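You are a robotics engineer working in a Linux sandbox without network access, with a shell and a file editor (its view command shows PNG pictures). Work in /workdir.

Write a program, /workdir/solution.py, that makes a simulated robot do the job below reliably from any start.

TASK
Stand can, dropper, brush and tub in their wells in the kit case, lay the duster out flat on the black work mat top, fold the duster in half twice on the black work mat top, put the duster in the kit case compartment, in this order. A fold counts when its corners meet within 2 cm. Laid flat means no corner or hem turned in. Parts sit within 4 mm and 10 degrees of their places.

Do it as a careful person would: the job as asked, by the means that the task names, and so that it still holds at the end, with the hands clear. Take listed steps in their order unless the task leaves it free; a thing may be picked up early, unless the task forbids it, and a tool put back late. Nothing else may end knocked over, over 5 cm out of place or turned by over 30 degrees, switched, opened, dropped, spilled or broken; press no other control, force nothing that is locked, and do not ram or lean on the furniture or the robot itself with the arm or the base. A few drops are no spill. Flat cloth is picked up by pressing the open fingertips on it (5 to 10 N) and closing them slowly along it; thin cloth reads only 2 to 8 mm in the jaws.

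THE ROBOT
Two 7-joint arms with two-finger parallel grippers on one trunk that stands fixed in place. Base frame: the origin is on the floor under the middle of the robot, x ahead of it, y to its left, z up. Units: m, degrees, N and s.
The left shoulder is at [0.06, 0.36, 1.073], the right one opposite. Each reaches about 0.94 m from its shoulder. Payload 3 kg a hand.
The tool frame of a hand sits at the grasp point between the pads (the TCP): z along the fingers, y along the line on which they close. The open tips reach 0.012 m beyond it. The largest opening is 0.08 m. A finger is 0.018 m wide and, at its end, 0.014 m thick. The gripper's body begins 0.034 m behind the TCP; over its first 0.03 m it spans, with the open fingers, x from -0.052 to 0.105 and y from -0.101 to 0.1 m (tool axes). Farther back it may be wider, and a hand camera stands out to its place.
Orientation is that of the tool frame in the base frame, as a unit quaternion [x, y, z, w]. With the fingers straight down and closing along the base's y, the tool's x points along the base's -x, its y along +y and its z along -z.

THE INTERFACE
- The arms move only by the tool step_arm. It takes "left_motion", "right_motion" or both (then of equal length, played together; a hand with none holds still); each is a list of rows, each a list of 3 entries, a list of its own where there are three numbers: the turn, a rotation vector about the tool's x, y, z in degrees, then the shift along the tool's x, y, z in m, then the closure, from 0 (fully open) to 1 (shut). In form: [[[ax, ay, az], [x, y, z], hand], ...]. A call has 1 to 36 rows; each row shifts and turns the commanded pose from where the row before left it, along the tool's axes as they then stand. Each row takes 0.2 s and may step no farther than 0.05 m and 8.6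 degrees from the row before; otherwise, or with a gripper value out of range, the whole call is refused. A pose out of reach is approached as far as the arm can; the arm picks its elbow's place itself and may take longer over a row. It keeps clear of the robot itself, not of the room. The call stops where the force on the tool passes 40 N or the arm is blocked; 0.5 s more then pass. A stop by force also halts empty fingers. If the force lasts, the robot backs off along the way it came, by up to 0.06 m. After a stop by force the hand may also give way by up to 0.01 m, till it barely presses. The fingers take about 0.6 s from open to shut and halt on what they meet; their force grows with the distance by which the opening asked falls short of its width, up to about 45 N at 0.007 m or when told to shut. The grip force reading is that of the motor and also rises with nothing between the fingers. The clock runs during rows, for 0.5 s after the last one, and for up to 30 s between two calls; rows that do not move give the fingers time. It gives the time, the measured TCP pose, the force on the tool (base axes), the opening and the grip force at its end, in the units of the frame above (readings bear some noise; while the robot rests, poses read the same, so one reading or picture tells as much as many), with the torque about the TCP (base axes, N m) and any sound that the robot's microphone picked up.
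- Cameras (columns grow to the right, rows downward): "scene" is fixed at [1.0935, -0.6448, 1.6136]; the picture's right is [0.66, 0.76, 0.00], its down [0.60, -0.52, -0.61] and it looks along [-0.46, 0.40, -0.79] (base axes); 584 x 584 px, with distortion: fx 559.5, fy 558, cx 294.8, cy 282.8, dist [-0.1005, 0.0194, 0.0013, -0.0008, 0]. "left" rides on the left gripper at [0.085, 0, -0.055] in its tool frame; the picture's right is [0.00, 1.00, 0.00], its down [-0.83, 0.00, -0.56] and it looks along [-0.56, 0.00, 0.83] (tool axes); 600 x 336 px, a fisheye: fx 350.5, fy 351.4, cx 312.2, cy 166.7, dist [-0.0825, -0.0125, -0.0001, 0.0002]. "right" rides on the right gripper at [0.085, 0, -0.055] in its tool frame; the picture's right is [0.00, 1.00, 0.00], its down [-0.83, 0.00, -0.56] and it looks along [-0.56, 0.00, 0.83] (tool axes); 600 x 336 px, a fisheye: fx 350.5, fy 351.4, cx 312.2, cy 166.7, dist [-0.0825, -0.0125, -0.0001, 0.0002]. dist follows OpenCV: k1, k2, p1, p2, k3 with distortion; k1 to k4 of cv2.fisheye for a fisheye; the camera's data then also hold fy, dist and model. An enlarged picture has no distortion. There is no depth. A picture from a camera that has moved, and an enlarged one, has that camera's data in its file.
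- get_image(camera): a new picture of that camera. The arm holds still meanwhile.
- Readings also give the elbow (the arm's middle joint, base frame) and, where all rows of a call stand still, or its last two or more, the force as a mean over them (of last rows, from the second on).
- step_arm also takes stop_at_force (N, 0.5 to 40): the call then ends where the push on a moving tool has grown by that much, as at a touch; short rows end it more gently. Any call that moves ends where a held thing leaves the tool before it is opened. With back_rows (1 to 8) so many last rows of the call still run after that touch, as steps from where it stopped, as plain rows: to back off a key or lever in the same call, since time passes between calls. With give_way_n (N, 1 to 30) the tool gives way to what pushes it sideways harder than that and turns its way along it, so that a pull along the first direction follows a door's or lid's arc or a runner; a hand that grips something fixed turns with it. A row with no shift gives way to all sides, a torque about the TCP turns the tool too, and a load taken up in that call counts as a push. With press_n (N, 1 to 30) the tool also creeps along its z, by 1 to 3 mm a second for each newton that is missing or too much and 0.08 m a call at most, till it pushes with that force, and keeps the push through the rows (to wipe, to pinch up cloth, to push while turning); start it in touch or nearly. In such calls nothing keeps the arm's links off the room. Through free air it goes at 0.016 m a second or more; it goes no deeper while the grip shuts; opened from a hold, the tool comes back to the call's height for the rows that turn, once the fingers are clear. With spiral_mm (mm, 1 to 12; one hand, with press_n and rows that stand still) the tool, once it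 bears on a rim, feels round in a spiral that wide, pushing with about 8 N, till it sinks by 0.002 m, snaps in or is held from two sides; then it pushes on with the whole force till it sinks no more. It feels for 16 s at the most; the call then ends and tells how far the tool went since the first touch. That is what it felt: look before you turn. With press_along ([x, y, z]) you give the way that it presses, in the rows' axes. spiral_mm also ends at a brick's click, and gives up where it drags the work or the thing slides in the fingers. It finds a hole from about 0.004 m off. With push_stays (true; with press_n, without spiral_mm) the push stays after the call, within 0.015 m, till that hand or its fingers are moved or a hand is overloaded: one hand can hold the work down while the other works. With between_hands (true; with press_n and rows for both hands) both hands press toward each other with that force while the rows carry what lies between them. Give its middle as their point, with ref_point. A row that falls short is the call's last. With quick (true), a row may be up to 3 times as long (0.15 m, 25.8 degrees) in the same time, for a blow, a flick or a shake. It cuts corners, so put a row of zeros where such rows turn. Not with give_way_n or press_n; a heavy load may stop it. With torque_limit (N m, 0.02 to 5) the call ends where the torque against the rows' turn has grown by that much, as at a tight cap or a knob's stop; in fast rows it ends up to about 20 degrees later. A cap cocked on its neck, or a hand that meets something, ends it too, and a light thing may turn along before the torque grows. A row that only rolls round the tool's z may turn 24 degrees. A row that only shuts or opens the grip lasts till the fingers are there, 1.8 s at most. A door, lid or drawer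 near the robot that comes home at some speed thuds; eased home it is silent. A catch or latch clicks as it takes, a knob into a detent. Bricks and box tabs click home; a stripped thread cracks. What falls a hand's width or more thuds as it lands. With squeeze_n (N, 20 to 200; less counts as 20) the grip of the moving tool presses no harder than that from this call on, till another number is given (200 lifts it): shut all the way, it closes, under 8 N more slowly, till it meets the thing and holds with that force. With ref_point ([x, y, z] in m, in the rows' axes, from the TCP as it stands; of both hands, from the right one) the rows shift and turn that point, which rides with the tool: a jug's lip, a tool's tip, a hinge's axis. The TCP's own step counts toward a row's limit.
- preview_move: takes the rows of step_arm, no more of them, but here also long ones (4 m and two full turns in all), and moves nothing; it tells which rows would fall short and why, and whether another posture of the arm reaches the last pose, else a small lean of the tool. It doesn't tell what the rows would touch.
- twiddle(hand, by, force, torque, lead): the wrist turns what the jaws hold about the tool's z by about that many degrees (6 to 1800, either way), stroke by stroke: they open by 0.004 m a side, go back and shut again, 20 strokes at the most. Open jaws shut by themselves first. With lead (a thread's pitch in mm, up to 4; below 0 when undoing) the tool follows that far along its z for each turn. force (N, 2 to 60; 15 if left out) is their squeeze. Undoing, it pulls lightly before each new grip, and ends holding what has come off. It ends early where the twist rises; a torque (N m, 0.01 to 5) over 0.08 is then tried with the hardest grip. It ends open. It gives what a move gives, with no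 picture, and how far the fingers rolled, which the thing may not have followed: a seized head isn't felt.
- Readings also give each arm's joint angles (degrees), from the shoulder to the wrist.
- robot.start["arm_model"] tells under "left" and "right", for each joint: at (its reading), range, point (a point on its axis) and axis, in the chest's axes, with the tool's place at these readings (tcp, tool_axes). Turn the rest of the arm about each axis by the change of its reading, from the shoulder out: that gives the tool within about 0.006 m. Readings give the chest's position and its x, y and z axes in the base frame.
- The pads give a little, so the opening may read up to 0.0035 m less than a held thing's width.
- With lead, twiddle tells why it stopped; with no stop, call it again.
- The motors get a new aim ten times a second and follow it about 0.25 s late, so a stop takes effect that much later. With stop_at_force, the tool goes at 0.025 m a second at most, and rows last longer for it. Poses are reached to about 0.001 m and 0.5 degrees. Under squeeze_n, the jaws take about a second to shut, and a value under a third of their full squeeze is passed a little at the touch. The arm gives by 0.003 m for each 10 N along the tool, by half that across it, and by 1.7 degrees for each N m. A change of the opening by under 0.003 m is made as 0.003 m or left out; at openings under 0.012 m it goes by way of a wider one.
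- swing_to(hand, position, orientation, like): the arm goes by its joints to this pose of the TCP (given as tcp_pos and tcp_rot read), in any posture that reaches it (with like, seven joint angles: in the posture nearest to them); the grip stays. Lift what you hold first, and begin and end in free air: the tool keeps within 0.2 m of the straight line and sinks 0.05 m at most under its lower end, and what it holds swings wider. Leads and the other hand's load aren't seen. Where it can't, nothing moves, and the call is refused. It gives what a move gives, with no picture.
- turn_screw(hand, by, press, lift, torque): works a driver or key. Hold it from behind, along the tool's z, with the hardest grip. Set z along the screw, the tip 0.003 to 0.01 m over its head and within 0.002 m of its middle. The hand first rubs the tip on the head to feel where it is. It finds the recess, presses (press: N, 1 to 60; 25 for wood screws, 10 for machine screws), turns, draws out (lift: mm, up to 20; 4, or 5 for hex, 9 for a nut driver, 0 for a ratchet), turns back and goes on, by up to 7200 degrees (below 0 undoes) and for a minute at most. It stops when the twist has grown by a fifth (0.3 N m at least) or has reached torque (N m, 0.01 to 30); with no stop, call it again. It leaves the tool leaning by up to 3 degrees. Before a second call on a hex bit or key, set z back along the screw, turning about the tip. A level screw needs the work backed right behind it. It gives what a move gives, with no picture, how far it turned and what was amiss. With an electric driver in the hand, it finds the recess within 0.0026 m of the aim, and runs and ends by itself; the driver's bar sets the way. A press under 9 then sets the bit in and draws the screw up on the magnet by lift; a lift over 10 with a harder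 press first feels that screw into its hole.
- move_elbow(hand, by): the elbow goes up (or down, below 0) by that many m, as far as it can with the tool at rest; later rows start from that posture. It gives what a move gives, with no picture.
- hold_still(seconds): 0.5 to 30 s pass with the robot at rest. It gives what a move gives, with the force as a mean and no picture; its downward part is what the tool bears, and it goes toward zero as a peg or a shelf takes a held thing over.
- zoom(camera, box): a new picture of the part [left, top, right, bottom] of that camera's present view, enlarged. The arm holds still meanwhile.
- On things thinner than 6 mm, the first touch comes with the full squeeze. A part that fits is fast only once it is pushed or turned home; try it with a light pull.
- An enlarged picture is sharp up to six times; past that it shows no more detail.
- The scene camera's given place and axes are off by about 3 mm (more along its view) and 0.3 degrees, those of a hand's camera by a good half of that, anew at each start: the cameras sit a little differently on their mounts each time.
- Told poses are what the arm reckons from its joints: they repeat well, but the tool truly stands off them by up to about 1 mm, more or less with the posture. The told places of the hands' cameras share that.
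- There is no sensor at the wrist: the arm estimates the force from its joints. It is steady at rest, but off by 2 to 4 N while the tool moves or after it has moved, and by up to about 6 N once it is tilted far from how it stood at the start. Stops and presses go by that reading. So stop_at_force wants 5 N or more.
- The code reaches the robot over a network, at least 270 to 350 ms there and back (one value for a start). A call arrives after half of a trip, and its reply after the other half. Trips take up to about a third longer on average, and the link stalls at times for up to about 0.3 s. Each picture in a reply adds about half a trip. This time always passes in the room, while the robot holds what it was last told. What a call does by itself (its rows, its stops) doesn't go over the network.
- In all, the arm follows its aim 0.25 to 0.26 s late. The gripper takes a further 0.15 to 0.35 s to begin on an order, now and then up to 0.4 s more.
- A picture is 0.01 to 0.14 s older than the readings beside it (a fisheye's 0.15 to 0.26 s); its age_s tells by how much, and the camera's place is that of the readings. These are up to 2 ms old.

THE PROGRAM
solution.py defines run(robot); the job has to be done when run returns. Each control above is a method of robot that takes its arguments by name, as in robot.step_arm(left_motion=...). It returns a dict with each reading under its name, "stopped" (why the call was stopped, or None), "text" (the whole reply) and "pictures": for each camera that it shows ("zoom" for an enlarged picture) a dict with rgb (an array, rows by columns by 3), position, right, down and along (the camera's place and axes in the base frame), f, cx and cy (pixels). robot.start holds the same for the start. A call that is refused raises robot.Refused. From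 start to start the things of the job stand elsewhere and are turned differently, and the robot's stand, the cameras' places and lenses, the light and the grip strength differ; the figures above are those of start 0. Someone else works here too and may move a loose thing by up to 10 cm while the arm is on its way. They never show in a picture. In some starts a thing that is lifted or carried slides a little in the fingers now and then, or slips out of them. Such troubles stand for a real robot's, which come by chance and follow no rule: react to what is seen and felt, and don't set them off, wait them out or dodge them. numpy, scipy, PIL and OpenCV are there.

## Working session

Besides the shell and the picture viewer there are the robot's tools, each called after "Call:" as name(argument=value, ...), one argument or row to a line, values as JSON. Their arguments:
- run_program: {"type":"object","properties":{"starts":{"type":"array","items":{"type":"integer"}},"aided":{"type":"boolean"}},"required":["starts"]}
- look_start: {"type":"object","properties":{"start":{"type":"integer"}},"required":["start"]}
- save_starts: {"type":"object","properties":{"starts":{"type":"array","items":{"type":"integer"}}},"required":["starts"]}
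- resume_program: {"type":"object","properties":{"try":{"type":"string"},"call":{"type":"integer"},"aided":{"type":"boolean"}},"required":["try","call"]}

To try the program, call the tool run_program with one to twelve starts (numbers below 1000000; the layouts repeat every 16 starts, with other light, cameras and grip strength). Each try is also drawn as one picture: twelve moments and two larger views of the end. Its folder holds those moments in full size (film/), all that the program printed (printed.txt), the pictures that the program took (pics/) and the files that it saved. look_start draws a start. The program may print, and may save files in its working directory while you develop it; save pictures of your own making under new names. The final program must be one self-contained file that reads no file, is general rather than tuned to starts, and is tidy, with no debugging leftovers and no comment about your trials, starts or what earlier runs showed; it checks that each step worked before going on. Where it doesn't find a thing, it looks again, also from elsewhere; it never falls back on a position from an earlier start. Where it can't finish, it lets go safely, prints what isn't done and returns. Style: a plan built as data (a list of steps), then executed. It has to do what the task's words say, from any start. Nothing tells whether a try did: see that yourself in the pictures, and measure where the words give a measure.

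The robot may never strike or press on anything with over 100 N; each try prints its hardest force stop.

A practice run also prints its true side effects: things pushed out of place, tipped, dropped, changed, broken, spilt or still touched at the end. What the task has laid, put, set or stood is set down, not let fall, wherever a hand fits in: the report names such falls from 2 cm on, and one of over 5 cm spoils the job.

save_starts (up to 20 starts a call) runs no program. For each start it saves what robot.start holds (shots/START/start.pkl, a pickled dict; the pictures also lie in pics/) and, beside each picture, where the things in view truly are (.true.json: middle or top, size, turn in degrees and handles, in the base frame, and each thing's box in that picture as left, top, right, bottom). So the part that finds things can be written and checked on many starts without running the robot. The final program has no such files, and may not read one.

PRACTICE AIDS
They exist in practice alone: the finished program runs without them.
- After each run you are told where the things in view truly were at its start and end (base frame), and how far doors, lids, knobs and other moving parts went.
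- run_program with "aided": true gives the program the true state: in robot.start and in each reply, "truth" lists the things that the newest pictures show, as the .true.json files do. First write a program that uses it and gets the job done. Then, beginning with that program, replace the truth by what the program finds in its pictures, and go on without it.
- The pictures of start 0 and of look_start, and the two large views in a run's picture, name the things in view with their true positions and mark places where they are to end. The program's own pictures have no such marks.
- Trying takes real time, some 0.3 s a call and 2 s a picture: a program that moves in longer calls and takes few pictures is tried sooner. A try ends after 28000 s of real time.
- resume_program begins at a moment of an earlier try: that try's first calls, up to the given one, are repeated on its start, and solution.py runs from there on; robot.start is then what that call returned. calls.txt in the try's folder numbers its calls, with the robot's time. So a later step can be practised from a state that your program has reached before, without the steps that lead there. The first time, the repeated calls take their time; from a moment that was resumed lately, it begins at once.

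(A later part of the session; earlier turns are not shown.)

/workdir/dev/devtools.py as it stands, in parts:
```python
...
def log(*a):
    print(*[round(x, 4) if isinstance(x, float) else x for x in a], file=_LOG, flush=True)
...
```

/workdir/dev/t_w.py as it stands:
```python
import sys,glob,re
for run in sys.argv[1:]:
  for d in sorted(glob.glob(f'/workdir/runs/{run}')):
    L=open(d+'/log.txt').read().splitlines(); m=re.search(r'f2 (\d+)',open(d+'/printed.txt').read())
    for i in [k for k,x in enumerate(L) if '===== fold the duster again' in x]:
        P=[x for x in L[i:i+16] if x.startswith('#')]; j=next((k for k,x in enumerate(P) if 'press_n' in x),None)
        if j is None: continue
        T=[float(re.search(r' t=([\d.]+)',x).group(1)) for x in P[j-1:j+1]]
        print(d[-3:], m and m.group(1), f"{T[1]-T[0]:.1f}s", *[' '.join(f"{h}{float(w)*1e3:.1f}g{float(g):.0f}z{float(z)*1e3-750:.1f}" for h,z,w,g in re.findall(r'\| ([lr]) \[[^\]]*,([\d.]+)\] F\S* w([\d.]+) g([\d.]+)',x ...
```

Call:
run_program(
  starts=[241,243,244,245,246,247,249,251,252,253,254,255],
  aided=true,
)

```text
start 241: the program ran to its end; ended at 372 s after 174 calls; force stops 0; side effects: none; picture: runs/099_start241/film.png
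truly, at the start (base frame, m): spray can middle [0.773, -0.356, 0.794], turned -177.0 degrees; oil dropper middle [0.687, -0.364, 0.777], turned 154.0 degrees; dusting brush middle [0.614, -0.33, 0.786], turned 77.0 degrees; swab tub middle [0.942, -0.356, 0.779], turned -161.0 degrees; duster middle [0.738, 0.13, 0.756], its own corners [[0.653, 0.221, 0.746], [0.634, 0.039, 0.745], [0.844, 0.04, 0.745], [0.845, 0.221, 0.745]], 54% lying open; black work mat top top [0.78, -0.145, 0.742], turned -90.0 degrees; kit case compartment top [0.725, -0.517, 0.744], turned -90.0 degrees; new battery middle [0.67, 0.288, 0.771], turned -82.0 degrees; kit case middle [0.76, -0.517, 0.757], turned -90.0 degrees; rag dish middle [0.74, 0.13, 0.751], turned -90.0 degrees; sponge middle [0.25, -0.67, 0.776]
truly, at the end (base frame, m): spray can middle [0.85, -0.445, 0.798], turned -177.0 degrees; oil dropper middle [0.849, -0.491, 0.781], turned 134.0 degrees; dusting brush middle [0.851, -0.532, 0.789], turned 118.0 degrees; swab tub middle [0.85, -0.585, 0.783], turned -120.0 degrees; duster middle [0.72, -0.497, 0.749], its own corners [[0.788, -0.435, 0.745], [0.781, -0.439, 0.745], [0.773, -0.422, 0.747], [0.775, -0.423, 0.748]], 28% lying open; black work mat top top [0.78, -0.145, 0.742], turned -90.0 degrees; kit case compartment top [0.725, -0.517, 0.744], turned -90.0 degrees; thick lens middle [0.768, 0.36, 0.85], turned -90.0 degrees; new battery middle [0.67, 0.288, 0.771], turned -82.0 degrees; lantern head middle [0.768, 0.36, 0.825], turned -90.0 degrees; kit case middle [0.76, -0.517, 0.757], turned -90.0 degrees; sponge middle [0.25, -0.67, 0.776]; lantern body middle [0.768, 0.36, 0.769], turned -90.0 degrees
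all done
gap0.027 f1 [4,7][6,6] w3.0/3.4 Bl 24 22 f2 22 [[-3,5],[-3,6],[1,-15],[5,4]] w2.1 end 20

start 243: the program ran to its end; ended at 431 s after 191 calls; force stops 0; side effects: none; picture: runs/099_start243/film.png
truly, at the start (base frame, m): spray can middle [0.933, -0.355, 0.794], turned -153.0 degrees; oil dropper middle [0.583, -0.359, 0.777], turned -29.0 degrees; dusting brush middle [0.645, -0.38, 0.785], turned -97.0 degrees; swab tub middle [0.722, -0.35, 0.779], turned -81.0 degrees; duster middle [0.676, 0.133, 0.756], its own corners [[0.591, 0.223, 0.746], [0.574, 0.04, 0.745], [0.784, 0.044, 0.745], [0.783, 0.225, 0.745]], 55% lying open; black work mat top top [0.73, -0.145, 0.742], turned -90.0 degrees; kit case compartment top [0.675, -0.517, 0.744], turned -90.0 degrees; rag dish middle [0.679, 0.133, 0.751], turned -89.0 degrees; new battery middle [0.62, 0.288, 0.771], turned -82.0 degrees; thick lens middle [0.718, 0.36, 0.85], turned -90.0 degrees; reflector cup middle [0.718, 0.36, 0.833], turned -90.0 degrees; lantern head middle [0.718, 0.36, 0.825], turned -90.0 degrees; scrap tray middle [0.862, 0.26, 0.755], turned -90.0 degrees; lantern body middle [0.718, 0.36, 0.769], turned -90.0 degrees
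truly, at the end (base frame, m): spray can middle [0.797, -0.446, 0.798], turned -142.0 degrees; oil dropper middle [0.8, -0.491, 0.781], turned 32.0 degrees; dusting brush middle [0.799, -0.531, 0.789], turned -55.0 degrees; swab tub middle [0.799, -0.585, 0.783], turned -42.0 degrees; duster middle [0.66, -0.508, 0.749], its own corners [[0.709, -0.438, 0.748], [0.719, -0.44, 0.745], [0.713, -0.428, 0.747], [0.703, -0.434, 0.749]], 27% lying open; black work mat top top [0.73, -0.145, 0.742], turned -90.0 degrees; kit case compartment top [0.674, -0.518, 0.744], turned -90.0 degrees; thick lens middle [0.718, 0.36, 0.85], turned -90.0 degrees; reflector cup middle [0.718, 0.36, 0.833], turned -90.0 degrees; lantern head middle [0.718, 0.36, 0.825], turned -90.0 degrees; kit case middle [0.709, -0.517, 0.757], turned -90.0 degrees; new battery middle [0.62, 0.288, 0.771], turned -82.0 degrees; lantern body middle [0.718, 0.36, 0.769], turned -90.0 degrees; sponge middle [0.2, -0.67, 0.776]
fold the duster again: the right hand has pinched 8.1 mm of cloth
fold the duster again: the left hand has pinched 8.3 mm of cloth
all done
gap0.027 f1 [1,3][6,5] w3.4/8.1 f1 [-2,5][4,6] w8.3/7.4 f1 [-1,5][4,6] w3.1/4.0 15 f2 15 [[1,1],[-3,6],[-1,-9],[2,2]] w2.3 end 18

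start 244: the program ran to its end; ended at 387 s after 172 calls; force stops 0; side effects: none; picture: runs/099_start244/film.png
truly, at the start (base frame, m): spray can middle [0.896, -0.428, 0.794], turned 105.0 degrees; oil dropper middle [0.709, -0.367, 0.777], turned 77.0 degrees; dusting brush middle [0.78, -0.343, 0.785], turned 126.0 degrees; swab tub middle [0.847, -0.353, 0.779], turned 93.0 degrees; duster middle [0.672, 0.145, 0.756], its own corners [[0.592, 0.24, 0.746], [0.564, 0.058, 0.745], [0.774, 0.051, 0.745], [0.784, 0.231, 0.745]], 54% lying open; black work mat top top [0.73, -0.145, 0.742], turned -90.0 degrees; kit case compartment top [0.675, -0.517, 0.744], turned -90.0 degrees; rag dish middle [0.674, 0.145, 0.751], turned -92.0 degrees; new battery middle [0.62, 0.288, 0.771], turned -82.0 degrees; thick lens middle [0.718, 0.36, 0.85], turned -90.0 degrees; reflector cup middle [0.718, 0.36, 0.833], turned -90.0 degrees; lantern head middle [0.718, 0.36, 0.825], turned -90.0 degrees; lantern body middle [0.718, 0.36, 0.769], turned -90.0 degrees; scrap tray middle [0.862, 0.26, 0.755], turned -90.0 degrees
truly, at the end (base frame, m): spray can middle [0.799, -0.446, 0.798], turned 105.0 degrees; oil dropper middle [0.8, -0.491, 0.781], turned 167.0 degrees; dusting brush middle [0.799, -0.532, 0.789], turned -175.0 degrees; swab tub middle [0.8, -0.586, 0.783], turned 123.0 degrees; duster middle [0.673, -0.513, 0.748], its own corners [[0.755, -0.464, 0.745], [0.731, -0.447, 0.745], [0.728, -0.441, 0.748], [0.735, -0.451, 0.745]], 29% lying open; black work mat top top [0.73, -0.145, 0.742], turned -90.0 degrees; kit case compartment top [0.675, -0.517, 0.744], turned -90.0 degrees; thick lens middle [0.718, 0.36,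 0.85], turned -90.0 degrees; lantern head middle [0.718, 0.36, 0.825], turned -90.0 degrees; kit case middle [0.71, -0.517, 0.757], turned -90.0 degrees; new battery middle [0.62, 0.288, 0.771], turned -82.0 degrees; lantern body middle [0.718, 0.36, 0.769], turned -90.0 degrees; sponge middle [0.2, -0.67, 0.776]
all done
gap0.027 f1 [4,4][6,5] w3.1/3.7 Br16 18 f2 19 [[1,0],[-7,6],[-3,-2],[9,-4]] w8.7 end 36

start 245: the program ran to its end; ended at 457 s after 202 calls; force stops 0; side effects: none; picture: runs/099_start245/film.png
truly, at the start (base frame, m): spray can middle [0.881, -0.376, 0.794], turned 160.0 degrees; oil dropper middle [0.586, -0.354, 0.777], turned 40.0 degrees; dusting brush middle [0.667, -0.329, 0.786], turned -104.0 degrees; swab tub middle [0.732, -0.362, 0.779], turned -95.0 degrees; duster middle [0.668, 0.14, 0.756], its own corners [[0.582, 0.23, 0.746], [0.566, 0.047, 0.745], [0.776, 0.052, 0.745], [0.774, 0.233, 0.745]], 54% lying open; black work mat top top [0.73, -0.145, 0.742], turned -90.0 degrees; kit case compartment top [0.675, -0.517, 0.744], turned -90.0 degrees; rag dish middle [0.67, 0.14, 0.751], turned -89.0 degrees; new battery middle [0.62, 0.288, 0.771], turned -82.0 degrees; thick lens middle [0.718, 0.36, 0.85], turned -90.0 degrees; kit case middle [0.71, -0.517, 0.757], turned -90.0 degrees; reflector cup middle [0.718, 0.36, 0.833], turned -90.0 degrees; lantern head middle [0.718, 0.36, 0.825], turned -90.0 degrees; light puck middle [0.718, 0.36, 0.826], turned -90.0 degrees
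truly, at the end (base frame, m): spray can middle [0.798, -0.445, 0.798], turned 159.0 degrees; oil dropper middle [0.8, -0.49, 0.781], turned 100.0 degrees; dusting brush middle [0.799, -0.533, 0.789], turned 169.0 degrees; swab tub middle [0.799, -0.584, 0.783], turned -45.0 degrees; duster middle [0.673, -0.498, 0.748], its own corners [[0.744, -0.436, 0.745], [0.731, -0.435, 0.745], [0.724, -0.428, 0.747], [0.732, -0.424, 0.747]], 28% lying open; black work mat top top [0.73, -0.145, 0.742], turned -90.0 degrees; kit case compartment top [0.675, -0.517, 0.744], turned -90.0 degrees; thick lens middle [0.718, 0.36, 0.85], turned -90.0 degrees; reflector cup middle [0.718, 0.36, 0.833], turned -90.0 degrees; lantern head middle [0.718, 0.36, 0.825], turned -90.0 degrees; light puck middle [0.718, 0.36, 0.826], turned -90.0 degrees; kit case middle [0.71, -0.517, 0.757], turned -90.0 degrees; new battery middle [0.62, 0.288, 0.771], turned -82.0 degrees; lantern body middle [0.718, 0.36, 0.769], turned -90.0 degrees; sponge middle [0.2, -0.67, 0.776]
stand the brush in its well: stopped in row 7 (right hand): the held thing left the tool
all done
gap0.027 f1 [6,1][2,1] w3.0/3.9 Bl 20 Bl 16 f2 15 [[2,3],[-7,1],[-3,-6],[8,3]] w2.3 end 22

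start 246: the program ran to its end; ended at 676 s after 280 calls; force stops 0; side effects: none; picture: runs/099_start246/film.png
truly, at the start (base frame, m): spray can middle [0.936, -0.42, 0.794], turned 52.0 degrees; oil dropper middle [0.616, -0.37, 0.777], turned -17.0 degrees; dusting brush middle [0.557, -0.382, 0.785], turned -79.0 degrees; swab tub middle [0.767, -0.352, 0.779], turned 163.0 degrees; duster middle [0.676, 0.137, 0.756], its own corners [[0.582, 0.217, 0.746], [0.584, 0.033, 0.745], [0.793, 0.06, 0.745], [0.772, 0.24, 0.745]], 54% lying open; black work mat top top [0.73, -0.145, 0.742], turned -90.0 degrees; kit case compartment top [0.675, -0.517, 0.744], turned -90.0 degrees; rag dish middle [0.679, 0.137, 0.751], turned -83.0 degrees; new battery middle [0.62, 0.288, 0.771], turned -82.0 degrees; thick lens middle [0.718, 0.36, 0.85], turned -90.0 degrees; reflector cup middle [0.718, 0.36, 0.833], turned -90.0 degrees; lantern head middle [0.718, 0.36, 0.825], turned -90.0 degrees; lantern body middle [0.718, 0.36, 0.769], turned -90.0 degrees
truly, at the end (base frame, m): spray can middle [0.801, -0.446, 0.798], turned 61.0 degrees; oil dropper middle [0.801, -0.49, 0.781], turned -77.0 degrees; dusting brush middle [0.801, -0.532, 0.789], turned -39.0 degrees; swab tub middle [0.801, -0.586, 0.783], turned -117.0 degrees; duster middle [0.661, -0.506, 0.749], its own corners [[0.707, -0.418, 0.746], [0.707, -0.423, 0.745], [0.728, -0.446, 0.746], [0.71, -0.443, 0.751]], 28% lying open; black work mat top top [0.73, -0.145, 0.742], turned -90.0 degrees; kit case compartment top [0.675, -0.517, 0.744], turned -90.0 degrees; thick lens middle [0.718, 0.36, 0.85], turned -90.0 degrees; lantern head middle [0.718, 0.36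, 0.825], turned -90.0 degrees; kit case middle [0.71, -0.517, 0.757], turned -90.0 degrees; new battery middle [0.62, 0.288, 0.771], turned -82.0 degrees; lantern body middle [0.718, 0.36, 0.769], turned -90.0 degrees; sponge middle [0.2, -0.67, 0.776]
stand the tub in its well: stopped in row 5 (right hand): the held thing left the tool
fold the duster again: the right hand has pinched 7.2 mm of cloth
open the duster out on the mat: it does not look right
fold the duster again: the left hand has pinched 8.4 mm of cloth
all done
gap0.027 f1 [7,5][2,3] w3.2/7.2 f1 [7,4][2,2] f1 [-5,-5][2,-2] w8.4/3.2 f1 [2,-15][6,4] w3.2/3.2 Br34 Br33 f2 32 [[-3,13],[-6,8],[8,-17],[2,-4]] w2.4 end 35

start 247: the program ran to its end; ended at 438 s after 188 calls; force stops 0; side effects: none; picture: runs/099_start247/film.png
truly, at the start (base frame, m): spray can middle [0.898, -0.437, 0.794], turned -59.0 degrees; oil dropper middle [0.555, -0.325, 0.777], turned 127.0 degrees; dusting brush middle [0.614, -0.372, 0.785], turned -38.0 degrees; swab tub middle [0.821, -0.338, 0.779], turned 123.0 degrees; duster middle [0.67, 0.126, 0.756], its own corners [[0.59, 0.221, 0.746], [0.562, 0.039, 0.745], [0.772, 0.032, 0.745], [0.782, 0.213, 0.745]], 54% lying open; black work mat top top [0.73, -0.145, 0.742], turned -90.0 degrees; kit case compartment top [0.675, -0.517, 0.744], turned -90.0 degrees; rag dish middle [0.672, 0.126, 0.751], turned -92.0 degrees; kit case middle [0.71, -0.517, 0.757], turned -90.0 degrees
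truly, at the end (base frame, m): spray can middle [0.799, -0.446, 0.798], turned -59.0 degrees; oil dropper middle [0.798, -0.491, 0.781], turned -173.0 degrees; dusting brush middle [0.799, -0.532, 0.789], turned 2.0 degrees; swab tub middle [0.8, -0.586, 0.783], turned 153.0 degrees; duster middle [0.67, -0.502, 0.749], its own corners [[0.74, -0.442, 0.751], [0.733, -0.442, 0.745], [0.729, -0.435, 0.747], [0.725, -0.426, 0.749]], 27% lying open; black work mat top top [0.73, -0.145, 0.742], turned -90.0 degrees; kit case compartment top [0.675, -0.517, 0.744], turned -90.0 degrees; thick lens middle [0.718, 0.36, 0.85], turned -90.0 degrees; reflector cup middle [0.718, 0.36, 0.833], turned -90.0 degrees; lantern head middle [0.718, 0.36, 0.825], turned -90.0 degrees; kit case middle [0.71, -0.517, 0.757], turned -90.0 degrees; new battery middle [0.62, 0.288, 0.771], turned -82.0 degrees; lantern body middle [0.718, 0.36, 0.769], turned -90.0 degrees; sponge middle [0.2, -0.67, 0.776]
fold the duster again: the right hand has pinched 6.2 mm of cloth
fold the duster again: the right hand has pinched 8.0 mm of cloth
all done
gap0.027 f1 [9,0][2,0] w3.2/6.2 f1 [8,-7][2,0] w3.6/8.0 f1 [7,-4][-1,-1] w3.4/4.0 14 f2 15 [[-3,8],[-3,-1],[-2,-7],[7,0]] w2.3 end 22

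start 249: the program ran to its end; ended at 401 s after 180 calls; force stops 0; side effects: none; picture: runs/099_start249/film.png
truly, at the start (base frame, m): spray can middle [0.809, -0.418, 0.794], turned -125.0 degrees; oil dropper middle [0.656, -0.413, 0.777], turned 51.0 degrees; dusting brush middle [0.703, -0.395, 0.785], turned -10.0 degrees; swab tub middle [0.919, -0.41, 0.779], turned 49.0 degrees; duster middle [0.673, 0.102, 0.756], its own corners [[0.594, 0.198, 0.746], [0.564, 0.017, 0.745], [0.774, 0.006, 0.745], [0.786, 0.187, 0.745]], 54% lying open; black work mat top top [0.73, -0.195, 0.742], turned -90.0 degrees; kit case compartment top [0.675, -0.567, 0.744], turned -90.0 degrees; rag dish middle [0.676, 0.102, 0.751], turned -93.0 degrees; new battery middle [0.62, 0.238, 0.771], turned -82.0 degrees; thick lens middle [0.718, 0.31, 0.85], turned -90.0 degrees; reflector cup middle [0.718, 0.31, 0.833], turned -90.0 degrees; lantern head middle [0.718, 0.31, 0.825], turned -90.0 degrees; kit case middle [0.71, -0.567, 0.757], turned -90.0 degrees
truly, at the end (base frame, m): spray can middle [0.801, -0.496, 0.798], turned -126.0 degrees; oil dropper middle [0.799, -0.542, 0.781], turned 111.0 degrees; dusting brush middle [0.8, -0.582, 0.789], turned 24.0 degrees; swab tub middle [0.8, -0.637, 0.783], turned 88.0 degrees; duster middle [0.67, -0.556, 0.748], its own corners [[0.739, -0.489, 0.747], [0.731, -0.492, 0.745], [0.724, -0.492, 0.747], [0.73, -0.486, 0.748]], 27% lying open; black work mat top top [0.73, -0.195, 0.742], turned -90.0 degrees; kit case compartment top [0.675, -0.568, 0.744], turned -90.0 degrees; thick lens middle [0.718, 0.31, 0.85], turned -90.0 degrees; kit case middle [0.71, -0.568, 0.757],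 turned -90.0 degrees; lantern head middle [0.718, 0.31, 0.825], turned -90.0 degrees; new battery middle [0.62, 0.238, 0.771], turned -82.0 degrees; lantern body middle [0.718, 0.31, 0.769], turned -90.0 degrees
all done
gap0.027 f1 [6,3][5,3] w3.4/4.3 Bl 24 Bl 16 f2 15 [[1,4],[-7,-1],[-1,-6],[7,3]] w3.6 end 15

start 251: the program ran to its end; ended at 984 s after 408 calls; force stops 0; side effects: none; picture: runs/099_start251/film.png
truly, at the start (base frame, m): spray can middle [0.803, -0.343, 0.794], turned 94.0 degrees; oil dropper middle [0.587, -0.369, 0.777], turned 26.0 degrees; dusting brush middle [0.918, -0.423, 0.785], turned -123.0 degrees; swab tub middle [0.673, -0.356, 0.779], turned 119.0 degrees; duster middle [0.677, 0.127, 0.756], its own corners [[0.593, 0.219, 0.746], [0.572, 0.036, 0.745], [0.783, 0.037, 0.745], [0.785, 0.218, 0.745]], 52% lying open; black work mat top top [0.73, -0.145, 0.742], turned -90.0 degrees; kit case compartment top [0.675, -0.517, 0.744], turned -90.0 degrees; rag dish middle [0.679, 0.127, 0.751], turned -90.0 degrees; new battery middle [0.62, 0.288, 0.771], turned -82.0 degrees; kit case middle [0.71, -0.517, 0.757], turned -90.0 degrees; thick lens middle [0.718, 0.36, 0.85], turned -90.0 degrees; lantern head middle [0.718, 0.36, 0.825], turned -90.0 degrees
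truly, at the end (base frame, m): spray can middle [0.799, -0.446, 0.798], turned 94.0 degrees; oil dropper middle [0.8, -0.491, 0.781], turned 56.0 degrees; dusting brush middle [0.8, -0.532, 0.789], turned -54.0 degrees; swab tub middle [0.8, -0.586, 0.783], turned 177.0 degrees; duster middle [0.674, -0.17, 0.745], its own corners [[0.56, -0.013, 0.751], [0.575, -0.257, 0.743], [0.777, -0.322, 0.744], [0.817, -0.064, 0.743]], 91% lying open; black work mat top top [0.73, -0.145, 0.742], turned -90.0 degrees; kit case compartment top [0.675, -0.517, 0.744], turned -90.0 degrees; thick lens middle [0.718, 0.36, 0.85], turned -90.0 degrees; lantern head middle [0.718, 0.36, 0.825], turned -90.0 degrees; kit case middle [0.71, -0.517, 0.757], turned -90.0 degrees; new battery middle [0.62, 0.288, 0.771], turned -82.0 degrees; lantern body middle [0.718, 0.36, 0.769], turned -90.0 degrees; sponge middle [0.2, -0.67, 0.776]
stand the tub in its well: the tub is not in the jaws
lay the duster flat: it does not look right
lay the duster flat: it does not look right
lay the duster flat: it does not look right
lay the duster flat: it does not look right
lay the duster flat: it does not look right
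lay the duster flat: it does not look right
lay the duster flat: it does not look right
lay the duster flat: it does not look right
not done: open the duster out on the mat; lay the duster flat; fold the duster once; fold the duster again; put the duster in the compartment
gap0.027

start 252: the program ran to its end; ended at 379 s after 168 calls; force stops 0; side effects: none; picture: runs/099_start252/film.png
truly, at the start (base frame, m): spray can middle [0.795, -0.376, 0.794], turned -94.0 degrees; oil dropper middle [0.859, -0.375, 0.777], turned 65.0 degrees; dusting brush middle [0.942, -0.28, 0.785], turned 164.0 degrees; swab tub middle [0.664, -0.358, 0.779], turned -119.0 degrees; duster middle [0.677, 0.145, 0.756], its own corners [[0.593, 0.236, 0.746], [0.573, 0.054, 0.745], [0.783, 0.055, 0.745], [0.786, 0.236, 0.745]], 52% lying open; black work mat top top [0.73, -0.145, 0.742], turned -90.0 degrees; kit case compartment top [0.675, -0.517, 0.744], turned -90.0 degrees; rag dish middle [0.68, 0.145, 0.751], turned -90.0 degrees; new battery middle [0.62, 0.288, 0.771], turned -82.0 degrees; thick lens middle [0.718, 0.36, 0.85], turned -90.0 degrees; lantern head middle [0.718, 0.36, 0.825], turned -90.0 degrees; kit case middle [0.71, -0.517, 0.757], turned -90.0 degrees
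truly, at the end (base frame, m): spray can middle [0.8, -0.446, 0.798], turned -93.0 degrees; oil dropper middle [0.799, -0.491, 0.781], turned -144.0 degrees; dusting brush middle [0.8, -0.53, 0.789], turned -156.0 degrees; swab tub middle [0.799, -0.585, 0.783], turned -78.0 degrees; duster middle [0.669, -0.502, 0.749], its own corners [[0.737, -0.44, 0.746], [0.728, -0.439, 0.745], [0.723, -0.43, 0.747], [0.726, -0.428, 0.748]], 28% lying open; black work mat top top [0.73, -0.145, 0.742], turned -90.0 degrees; kit case compartment top [0.675, -0.517, 0.744], turned -90.0 degrees; thick lens middle [0.718, 0.36, 0.85], turned -90.0 degrees; lantern head middle [0.718, 0.36, 0.825], turned -90.0 degrees; kit case middle [0.71, -0.517, 0.757], turned -90.0 degrees; new battery middle [0.62, 0.288, 0.771], turned -82.0 degrees; lantern body middle [0.718, 0.36, 0.769], turned -90.0 degrees; sponge middle [0.2, -0.67, 0.776]
all done
gap0.027 f1 [6,1][2,1] w3.0/4.4 13 f2 12 [[0,3],[-4,1],[-1,-7],[5,3]] w2.2 end 17

start 253: the program ran to its end; ended at 541 s after 250 calls; force stops 0; side effects: none; picture: runs/099_start253/film.png
truly, at the start (base frame, m): spray can middle [0.882, -0.387, 0.794], turned -176.0 degrees; oil dropper middle [0.614, -0.378, 0.777], turned 47.0 degrees; dusting brush middle [0.673, -0.355, 0.785], turned -101.0 degrees; swab tub middle [0.764, -0.35, 0.779], turned -75.0 degrees; duster middle [0.667, 0.151, 0.756], its own corners [[0.585, 0.244, 0.746], [0.561, 0.063, 0.745], [0.771, 0.059, 0.745], [0.777, 0.24, 0.745]], 54% lying open; black work mat top top [0.73, -0.145, 0.742], turned -90.0 degrees; kit case compartment top [0.675, -0.517, 0.744], turned -90.0 degrees; kit case middle [0.71, -0.517,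 0.757], turned -90.0 degrees; rag dish middle [0.67, 0.151, 0.751], turned -91.0 degrees; new battery middle [0.62, 0.288, 0.771], turned -82.0 degrees
truly, at the end (base frame, m): spray can middle [0.799, -0.445, 0.798], turned -176.0 degrees; oil dropper middle [0.799, -0.49, 0.781], turned 66.0 degrees; dusting brush middle [0.798, -0.531, 0.789], turned -60.0 degrees; swab tub middle [0.798, -0.586, 0.783], turned 38.0 degrees; duster middle [0.683, -0.513, 0.748], its own corners [[0.762, -0.473, 0.745], [0.754, -0.464, 0.745], [0.753, -0.459, 0.747], [0.755, -0.456, 0.748]], 27% lying open; black work mat top top [0.73, -0.145, 0.742], turned -90.0 degrees; kit case compartment top [0.675, -0.517, 0.744], turned -90.0 degrees; thick lens middle [0.718, 0.36, 0.85], turned -90.0 degrees; reflector cup middle [0.718, 0.36, 0.833], turned -90.0 degrees; lantern head middle [0.718, 0.36, 0.825], turned -90.0 degrees; kit case middle [0.71, -0.517, 0.757], turned -90.0 degrees; new battery middle [0.62, 0.288, 0.771], turned -82.0 degrees; lantern body middle [0.718, 0.36, 0.769], turned -90.0 degrees; sponge middle [0.2, -0.67, 0.776]
stand the tub in its well: stopped in row 18 (right hand): the held thing left the tool
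stand the tub in its well: stopped in row 5 (right hand): the held thing left the tool
put the duster in the compartment: it does not look right
put the duster in the compartment: it does not look right
all done
gap0.027 f1 [5,2][4,4] w3.2/5.4 10 f2 11 [[0,3],[-5,2],[0,-7],[5,2]] w5.6 end 28 f2 28 [[-1,2],[-3,2],[0,-1],[4,-2]] w2.4 end 31 f2 31 [[-3,4],[-3,4],[-2,0],[8,-9]] w3.2 end 19

start 254: the program ran to its end; ended at 372 s after 175 calls; force stops 0; side effects: none; picture: runs/099_start254/film.png
truly, at the start (base frame, m): spray can middle [0.806, -0.336, 0.794], turned -51.0 degrees; oil dropper middle [0.632, -0.258, 0.779], turned -163.0 degrees; dusting brush middle [0.631, -0.375, 0.785], turned -118.0 degrees; swab tub middle [0.736, -0.351, 0.779], turned -96.0 degrees; duster middle [0.667, 0.153, 0.756], its own corners [[0.584, 0.246, 0.746], [0.562, 0.064, 0.745], [0.772, 0.061, 0.745], [0.777, 0.242, 0.745]], 53% lying open; black work mat top top [0.73, -0.145, 0.742], turned -90.0 degrees; kit case compartment top [0.675, -0.517, 0.744], turned -90.0 degrees; rag dish middle [0.669, 0.153, 0.751], turned -91.0 degrees; new battery middle [0.62, 0.288, 0.771], turned -82.0 degrees; kit case middle [0.71, -0.517, 0.757], turned -90.0 degrees; thick lens middle [0.718, 0.36, 0.85], turned -90.0 degrees; reflector cup middle [0.718, 0.36, 0.833], turned -90.0 degrees; lantern head middle [0.718, 0.36, 0.825], turned -90.0 degrees; lantern body middle [0.718, 0.36, 0.769], turned -90.0 degrees
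truly, at the end (base frame, m): spray can middle [0.799, -0.445, 0.798], turned -50.0 degrees; oil dropper middle [0.799, -0.491, 0.781], turned -83.0 degrees; dusting brush middle [0.799, -0.531, 0.789], turned -79.0 degrees; swab tub middle [0.801, -0.585, 0.783], turned -47.0 degrees; duster middle [0.661, -0.517, 0.75], its own corners [[0.725, -0.44, 0.745], [0.699, -0.447, 0.745], [0.697, -0.442, 0.747], [0.709, -0.437, 0.745]], 27% lying open; black work mat top top [0.73, -0.145, 0.742], turned -90.0 degrees; kit case compartment top [0.675, -0.517, 0.744], turned -90.0 degrees; thick lens middle [0.718, 0.36, 0.85], turned -90.0 degrees; reflector cup middle [0.718, 0.36, 0.833], turned -90.0 degrees; lantern head middle [0.718, 0.36, 0.825], turned -90.0 degrees; kit case middle [0.71, -0.517, 0.757], turned -90.0 degrees; new battery middle [0.62, 0.288, 0.771], turned -82.0 degrees; lantern body middle [0.718, 0.36, 0.769], turned -90.0 degrees; sponge middle [0.2, -0.67, 0.776]
all done
gap0.027 f1 [7,1][4,4] w2.9/5.1 Bl 25 25 f2 24 [[4,5],[-10,5],[-7,-11],[13,0]] w2.9 end 28

start 255: the program ran to its end; ended at 411 s after 183 calls; force stops 0; side effects: none; picture: runs/099_start255/film.png
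truly, at the start (base frame, m): spray can middle [0.836, -0.36, 0.794], turned -116.0 degrees; oil dropper middle [0.583, -0.36, 0.777], turned -171.0 degrees; dusting brush middle [0.677, -0.369, 0.785], turned 157.0 degrees; swab tub middle [0.757, -0.357, 0.779], turned -82.0 degrees; duster middle [0.677, 0.149, 0.756], its own corners [[0.595, 0.242, 0.746], [0.57, 0.06, 0.745], [0.78, 0.056, 0.745], [0.787, 0.236, 0.745]], 54% lying open; black work mat top top [0.73, -0.145, 0.742], turned -90.0 degrees; kit case compartment top [0.675, -0.517, 0.744], turned -90.0 degrees; kit case middle [0.71, -0.517, 0.757], turned -90.0 degrees; rag dish middle [0.679, 0.148, 0.751], turned -92.0 degrees; new battery middle [0.62, 0.288, 0.771], turned -82.0 degrees
truly, at the end (base frame, m): spray can middle [0.8, -0.445, 0.798], turned -115.0 degrees; oil dropper middle [0.8, -0.491, 0.781], turned -111.0 degrees; dusting brush middle [0.8, -0.533, 0.789], turned -173.0 degrees; swab tub middle [0.801, -0.586, 0.783], turned -23.0 degrees; duster middle [0.662, -0.506, 0.749], its own corners [[0.718, -0.434, 0.748], [0.722, -0.439, 0.745], [0.716, -0.431, 0.747], [0.706, -0.433, 0.75]], 26% lying open; black work mat top top [0.73, -0.145, 0.742], turned -90.0 degrees; kit case compartment top [0.676, -0.517, 0.744], turned -90.0 degrees; thick lens middle [0.718, 0.36, 0.85], turned -90.0 degrees; reflector cup middle [0.718, 0.36, 0.833], turned -90.0 degrees; lantern head middle [0.718, 0.36, 0.825], turned -90.0 degrees; kit case middle [0.711, -0.517, 0.757], turned -90.0 degrees; new battery middle [0.62, 0.288, 0.771], turned -82.0 degrees; lantern body middle [0.718, 0.36, 0.769], turned -90.0 degrees; sponge middle [0.2, -0.67, 0.776]
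fold the duster again: the left hand has pinched 8.4 mm of cloth
all done
gap0.027 f1 [8,3][2,3] w8.4/8.4 f1 [4,4][1,3] w3.2/5.2 Bl 11 13 f2 12 [[-5,3],[-1,1],[2,-6],[4,2]] w2.3 end 18
```

```bash
cd /workdir; python3 dev/t_f9.py '099_*'; python3 dev/t_w.py '099_*'; cat > dev/t_st.py <<'E'
import sys,json,numpy as np,glob
f=lambda X:' '.join(f"{v:3.0f}" for v in X)
for run in sys.argv[1:]:
  for d in sorted(glob.glob(f'/workdir/runs/{run}')):
    R=[json.loads(l[4:]) for l in open(d+'/log.txt') if l.startswith('REC')]
    R=[r for r in R if r['stage']=='stow']; last=None; print(d[-3:])
    for r in R:
        C=np.array(r['C']); X=(C-C.mean(0))*1e3; deg=90 if C[:,1].mean()<-0.33 else 60
        t=np.array([np.cos(np.radians(deg)),np.sin(np.radians(deg)),0]); a=np.array([t[1],-t[0],0])
        if r['right'][2]>0.9: continue
        s=f"a {f(X@a)} t {f(X@t)}"
        if s!=last: print('   ',r['tag'][:4],f"z{r['right'][2]:.3f} w{r['w']*1e3:4.1f}",s, 'len', f((C-r['right'])@t*1e3))
        last=s
E
python3 dev/t_st.py '099_*'
```

```text
241 lift S  -2 dt   3 | z 68.3 67.8 pre  22 | f2 a  -4  -4   4   4 t   5   6 -15   5 = 22 | end a  -4  -6   2   9 t   7   8  -9  -5 = 20 z   4   3   1   1 2.1
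243 lift S  -0 dt  -5 | z 68.4 67.3 pre  15 | f2 a   1  -4   1   2 t   1   6  -9   2 = 15 | end a  -8   2   8  -2 t   1   7  -5  -3 = 18 z   5   3   1   4 2.3
244 lift S  13 dt -14 | z 68.3 69.1 pre  18 | f2 a   1  -8  -2   9 t   0   5  -2  -3 = 19 | end a  -2  -9  -6  18 t  -0  10   4 -13 = 36 z   1   4   1   1 8.7
245 lift S  -1 dt   4 | z 68.6 68.3 pre  16 | f2 a   2  -7  -2   7 t   3  -1  -7   4 = 15 | end a  -1  -9  -2  11 t   7   3  -4  -5 = 22 z   3   3   1   1 2.3
246 lift S   8 dt  -0 | z 68.8 67.3 pre  33 | f2 a  -5  -7  11   2 t  12   7 -16  -3 = 32 | end a  -6  -6  15  -3 t  15  10 -14 -11 = 35 z   2   1   2   7 2.4
247 lift S  -6 dt   9 | z 67.8 68.6 pre  14 | f2 a  -4  -3  -0   7 t   7  -1  -7   1 = 15 | end a  -7  -3   1   8 t  10   1  -6  -6 = 22 z   5   3   1   7 2.3
249 lift S  -3 dt   6 | z 69.2 68.5 pre  16 | f2 a  -0  -7   0   7 t   4  -2  -6   4 = 15 | end a  -1  -7   0   8 t   4  -2  -2   1 = 15 z   4   3   1   3 3.6
252 lift S  -2 dt   5 | z 67.7 67.5 pre  13 | f2 a  -1  -4   0   5 t   3   1  -7   4 = 12 | end a  -2  -5  -0   9 t   6   4  -5  -6 = 17 z   4   3   1   2 2.2
253 lift S  -2 dt   3 | z 68.6 67.3 pre  10 | f2 a  -4  -4  -2   9 t   4   4   0  -7 = 31 | end a  -1  -3  -2   6 t   7   4  -1 -10 = 19 z   4   3   1   1 5.6 2.4 3.2
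254 lift S  11 dt   2 | z 68.5 68.4 pre  25 | f2 a   3 -11  -5  13 t   6   4 -12   2 = 24 | end a   1 -11  -9  17 t   5  -1  -6   2 = 28 z   1   3   1   1 2.9
255 lift S  -2 dt   2 | z 68.9 68.3 pre  13 | f2 a  -5  -1   3   4 t   2   1  -6   3 = 12 | end a -10   0   6   2 t   1   3  -5   0 = 18 z   6   3   1   4 2.3
241 22 5.7s l3.0g34z8.6 r3.4g41z6.3 | l3.0g34z43.5 r3.4g41z42.4 |  |
243 15 6.6s l3.4g13z9.9 r8.1g25z9.8 |  | l3.4g13z10.1 r7.9g25z9.9 |
243 15 5.3s l8.3g26z9.2 r7.4g30z8.9 |  | l7.9g24z9.5 r7.2g29z9.1 |
243 15 7.0s l8.5g22z9.4 r4.0g27z9.1 | l3.1g32z9.4 | l3.1g32z47.5 r4.0g26z44.4 |
244 19 21.9s l3.7g8z8.6 r3.7g38z7.9 | l3.1g38z9.1 | l3.1g38z40.5 r3.7g38z42.4 |
245 15 6.9s l3.0g42z8.7 r3.9g46z7.6 | l3.0g42z43.3 r3.7g45z45.1 |  |
246 32 11.0s l3.2g26z9.1 r7.2g3z7.2 |  | l3.2g26z9.2 r4.4g28z7.5 |
246 32 6.2s l9.2g28z9.0 r3.2g28z7.5 | l8.4g26z10.0 | l8.8g28z13.5 |
246 32 12.2s l6.8g4z9.0 r3.2g28z7.2 | l3.2g28z9.7 | l3.2g28z48.4 r3.2g28z43.9 |
247 15 6.2s l3.2g26z7.6 r6.2g18z9.0 |  | l3.2g26z8.8 r6.0g17z9.7 |
247 15 11.6s l3.6g26z7.6 r8.0g6z7.9 |  | l3.6g26z8.1 r7.9g6z8.2 |
247 15 5.8s l3.4g26z7.5 r4.0g26z7.8 | l3.4g26z44.5 r3.8g26z43.0 |  |
249 15 6.0s l3.4g30z8.1 r4.3g41z8.1 | l3.4g30z41.7 r4.2g41z44.4 |  |
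252 12 9.7s l4.1g7z8.9 r4.4g23z8.1 | l3.0g29z9.9 | l3.0g28z43.9 r4.4g23z44.4 |
253 11 5.8s l3.6g8z9.3 r5.4g17z8.1 | l3.2g24z9.6 | l3.2g24z44.3 r5.2g17z43.7 |
254 24 5.3s l8.4g37z8.4 r5.1g30z8.2 | l6.4g5z8.8 | l2.9g37z13.0 |
255 12 11.3s l8.4g5z8.8 r8.4g3z7.5 |  | l8.4g4z9.0 r4.9g22z9.4 |
255 12 7.0s l3.2g25z9.3 r5.2g25z8.5 | l3.2g25z44.9 r4.9g25z44.2 |  |
241
    play z0.782 w25.8 a  -4  -4   4   4 t   5   6 -15   5 len 133 133 113 133
    play z0.757 w 5.1 a  -3  -4   4   4 t   5   6 -13   3 len 124 126 106 123
    play z0.757 w 2.1 a  -3  -4   4   3 t   5   7 -13   1 len 129 131 111 125
    play z0.765 w 2.1 a  -4  -6   2   9 t   7   8  -9  -5 len 136 137 120 124
243
    play z0.781 w27.0 a   1  -4   1   2 t   1   6  -9   2 len 122 127 112 123
    play z0.760 w27.0 a   1  -4   1   2 t   1   6  -8   1 len 121 126 111 121
    play z0.758 w 8.8 a   2  -4   1   2 t   1   7  -9   1 len 113 119 103 113
    play z0.758 w 2.3 a  -2  -1   4   0 t   1   7  -7  -1 len 121 127 112 118
    play z0.765 w 2.3 a  -8   1   8  -2 t   2   8  -6  -4 len 131 137 124 126
    open z0.764 w30.1 a  -8   2   8  -2 t   1   7  -5  -3 len 139 145 133 135
244
    play z0.781 w26.7 a   1  -8  -2   9 t   0   5  -2  -3 len 123 128 120 120
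    play z0.758 w 8.7 a   1  -7  -3   9 t  -0   6  -2  -3 len 112 118 110 109
    play z0.765 w 6.5 a  -2 -10  -6  17 t  -0  10   3 -13 len 109 119 112  96
    open z0.765 w30.1 a  -2  -9  -6  18 t  -0  10   4 -13 len 122 132 126 109
245
    play z0.782 w26.2 a   2  -7  -2   7 t   3  -1  -7   4 len 133 129 123 134
    play z0.759 w26.2 a   1  -7  -1   7 t   4  -1  -7   4 len 133 128 122 133
    play z0.759 w 7.8 a   2  -7  -2   7 t   5  -0  -5   1 len 127 122 117 123
    play z0.759 w 2.3 a   1  -7  -2   8 t   5   1  -5  -1 len 129 126 119 123
    play z0.766 w 2.3 a  -1  -8  -1  12 t   7   4  -5  -6 len 134 131 123 122
    open z0.766 w30.1 a  -1  -9  -2  11 t   7   3  -4  -5 len 149 145 138 137
246
    play z0.782 w26.0 a  -5  -7  11   2 t  12   7 -16  -3 len 148 143 120 132
    play z0.760 w26.0 a  -6  -7  10   2 t  12   8 -16  -3 len 148 144 120 133
    play z0.757 w 2.4 a  -6  -7  13   1 t  12   8 -13  -6 len 141 137 116 123
    play z0.764 w 2.4 a  -7  -6  15  -4 t  11  11 -12 -11 len 142 142 119 120
    open z0.764 w30.4 a  -6  -6  15  -3 t  15  10 -14 -11 len 157 152 129 132
247
    play z0.783 w27.1 a  -4  -3  -0   7 t   7  -1  -7   1 len 128 120 114 122
    play z0.756 w 2.3 a  -4  -3  -1   8 t   9   1  -5  -5 len 127 119 113 113
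    play z0.765 w 2.3 a  -7  -3   1   8 t  11   1  -6  -6 len 137 127 121 121
    open z0.764 w30.2 a  -7  -3   1   8 t  10   1  -6  -6 len 148 139 132 132
249
    play z0.782 w26.5 a  -0  -7   0   7 t   4  -2  -6   4 len 136 130 125 136
    play z0.757 w 8.0 a   0  -7   0   7 t   4  -1  -6   3 len 125 119 114 124
    play z0.765 w 3.5 a  -1  -7   0   8 t   3  -2  -3   1 len 125 120 119 123
    open z0.765 w30.5 a  -1  -7   0   8 t   4  -2  -2   1 len 139 133 133 136
251
252
    play z0.781 w26.6 a  -1  -4   0   5 t   3   1  -7   4 len 127 125 117 127
    play z0.757 w 7.4 a  -0  -4   0   4 t   3   2  -6   0 len 124 123 115 121
    play z0.757 w 2.2 a  -0  -4   0   4 t   4   3  -5  -2 len 129 128 120 124
    play z0.765 w 1.9 a  -3  -5  -1   8 t   6   4  -4  -5 len 134 132 124 123
    open z0.765 w30.0 a  -2  -5  -0   9 t   6   4  -5  -6 len 146 144 135 134
253
    play z0.782 w26.4 a  -1  -6   1   5 t   3   1  -7   3 len 127 126 118 127
    play z0.757 w 5.6 a  -0  -5   0   5 t   3   2  -6   2 len 116 115 107 115
    play z0.766 w 2.4 a   0  -3   0   2 t   3   3  -2  -4 len 103 103  99  97
    open z0.764 w29.6 a  -0  -2  -0   3 t   3   3  -2  -4 len 114 114 110 108
    play z0.759 w 2.4 a  -2  -2  -2   5 t   5   5   1  -9 len  95  95  91  81
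    play z0.762 w 2.2 a  -2  -2  -2   5 t   5   5   1 -12 len  98  98  94  81
    open z0.762 w29.6 a  -2  -2  -2   4 t   5   5   1 -11 len 113 113 109  97
    play z0.759 w 3.2 a  -1  -2  -1   6 t   6   6   2 -12 len  97  97  93  79
    play z0.762 w 3.0 a  -0  -3  -1   4 t   7   5  -0 -11 len 102 100  95  84
    open z0.762 w29.6 a  -1  -3  -2   6 t   7   4  -1 -10 len 115 112 107  98
254
    play z0.782 w26.8 a   3 -11  -5  13 t   6   4 -12   2 len 132 130 114 128
    play z0.757 w 7.9 a   3 -11  -6  14 t   6   4 -11   1 len 122 120 106 117
    play z0.758 w 2.9 a   2 -10  -6  14 t   6   4 -11   2 len 121 118 103 116
    play z0.766 w 2.6 a   2 -10  -8  17 t   4  -0  -6   2 len 127 123 117 125
    open z0.765 w29.5 a   1 -11  -9  17 t   5  -1  -6   2 len 138 133 128 135
255
    play z0.782 w25.8 a  -5  -1   3   4 t   2   1  -6   3 len 131 130 123 132
    play z0.760 w26.1 a  -6  -1   3   4 t   2   1  -5   2 len 133 131 125 133
    play z0.757 w 2.3 a  -7  -0   4   3 t   2   1  -4   1 len 126 125 120 125
    play z0.765 w 2.3 a -10   1   6   2 t   2   3  -5   1 len 130 131 123 129
    open z0.765 w29.6 a -10   0   6   2 t   1   3  -5   1 len 141 143 135 141
    play z0.865 w29.6 a -10   0   6   2 t   1   3  -5   0 len 149 151 143 148
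```

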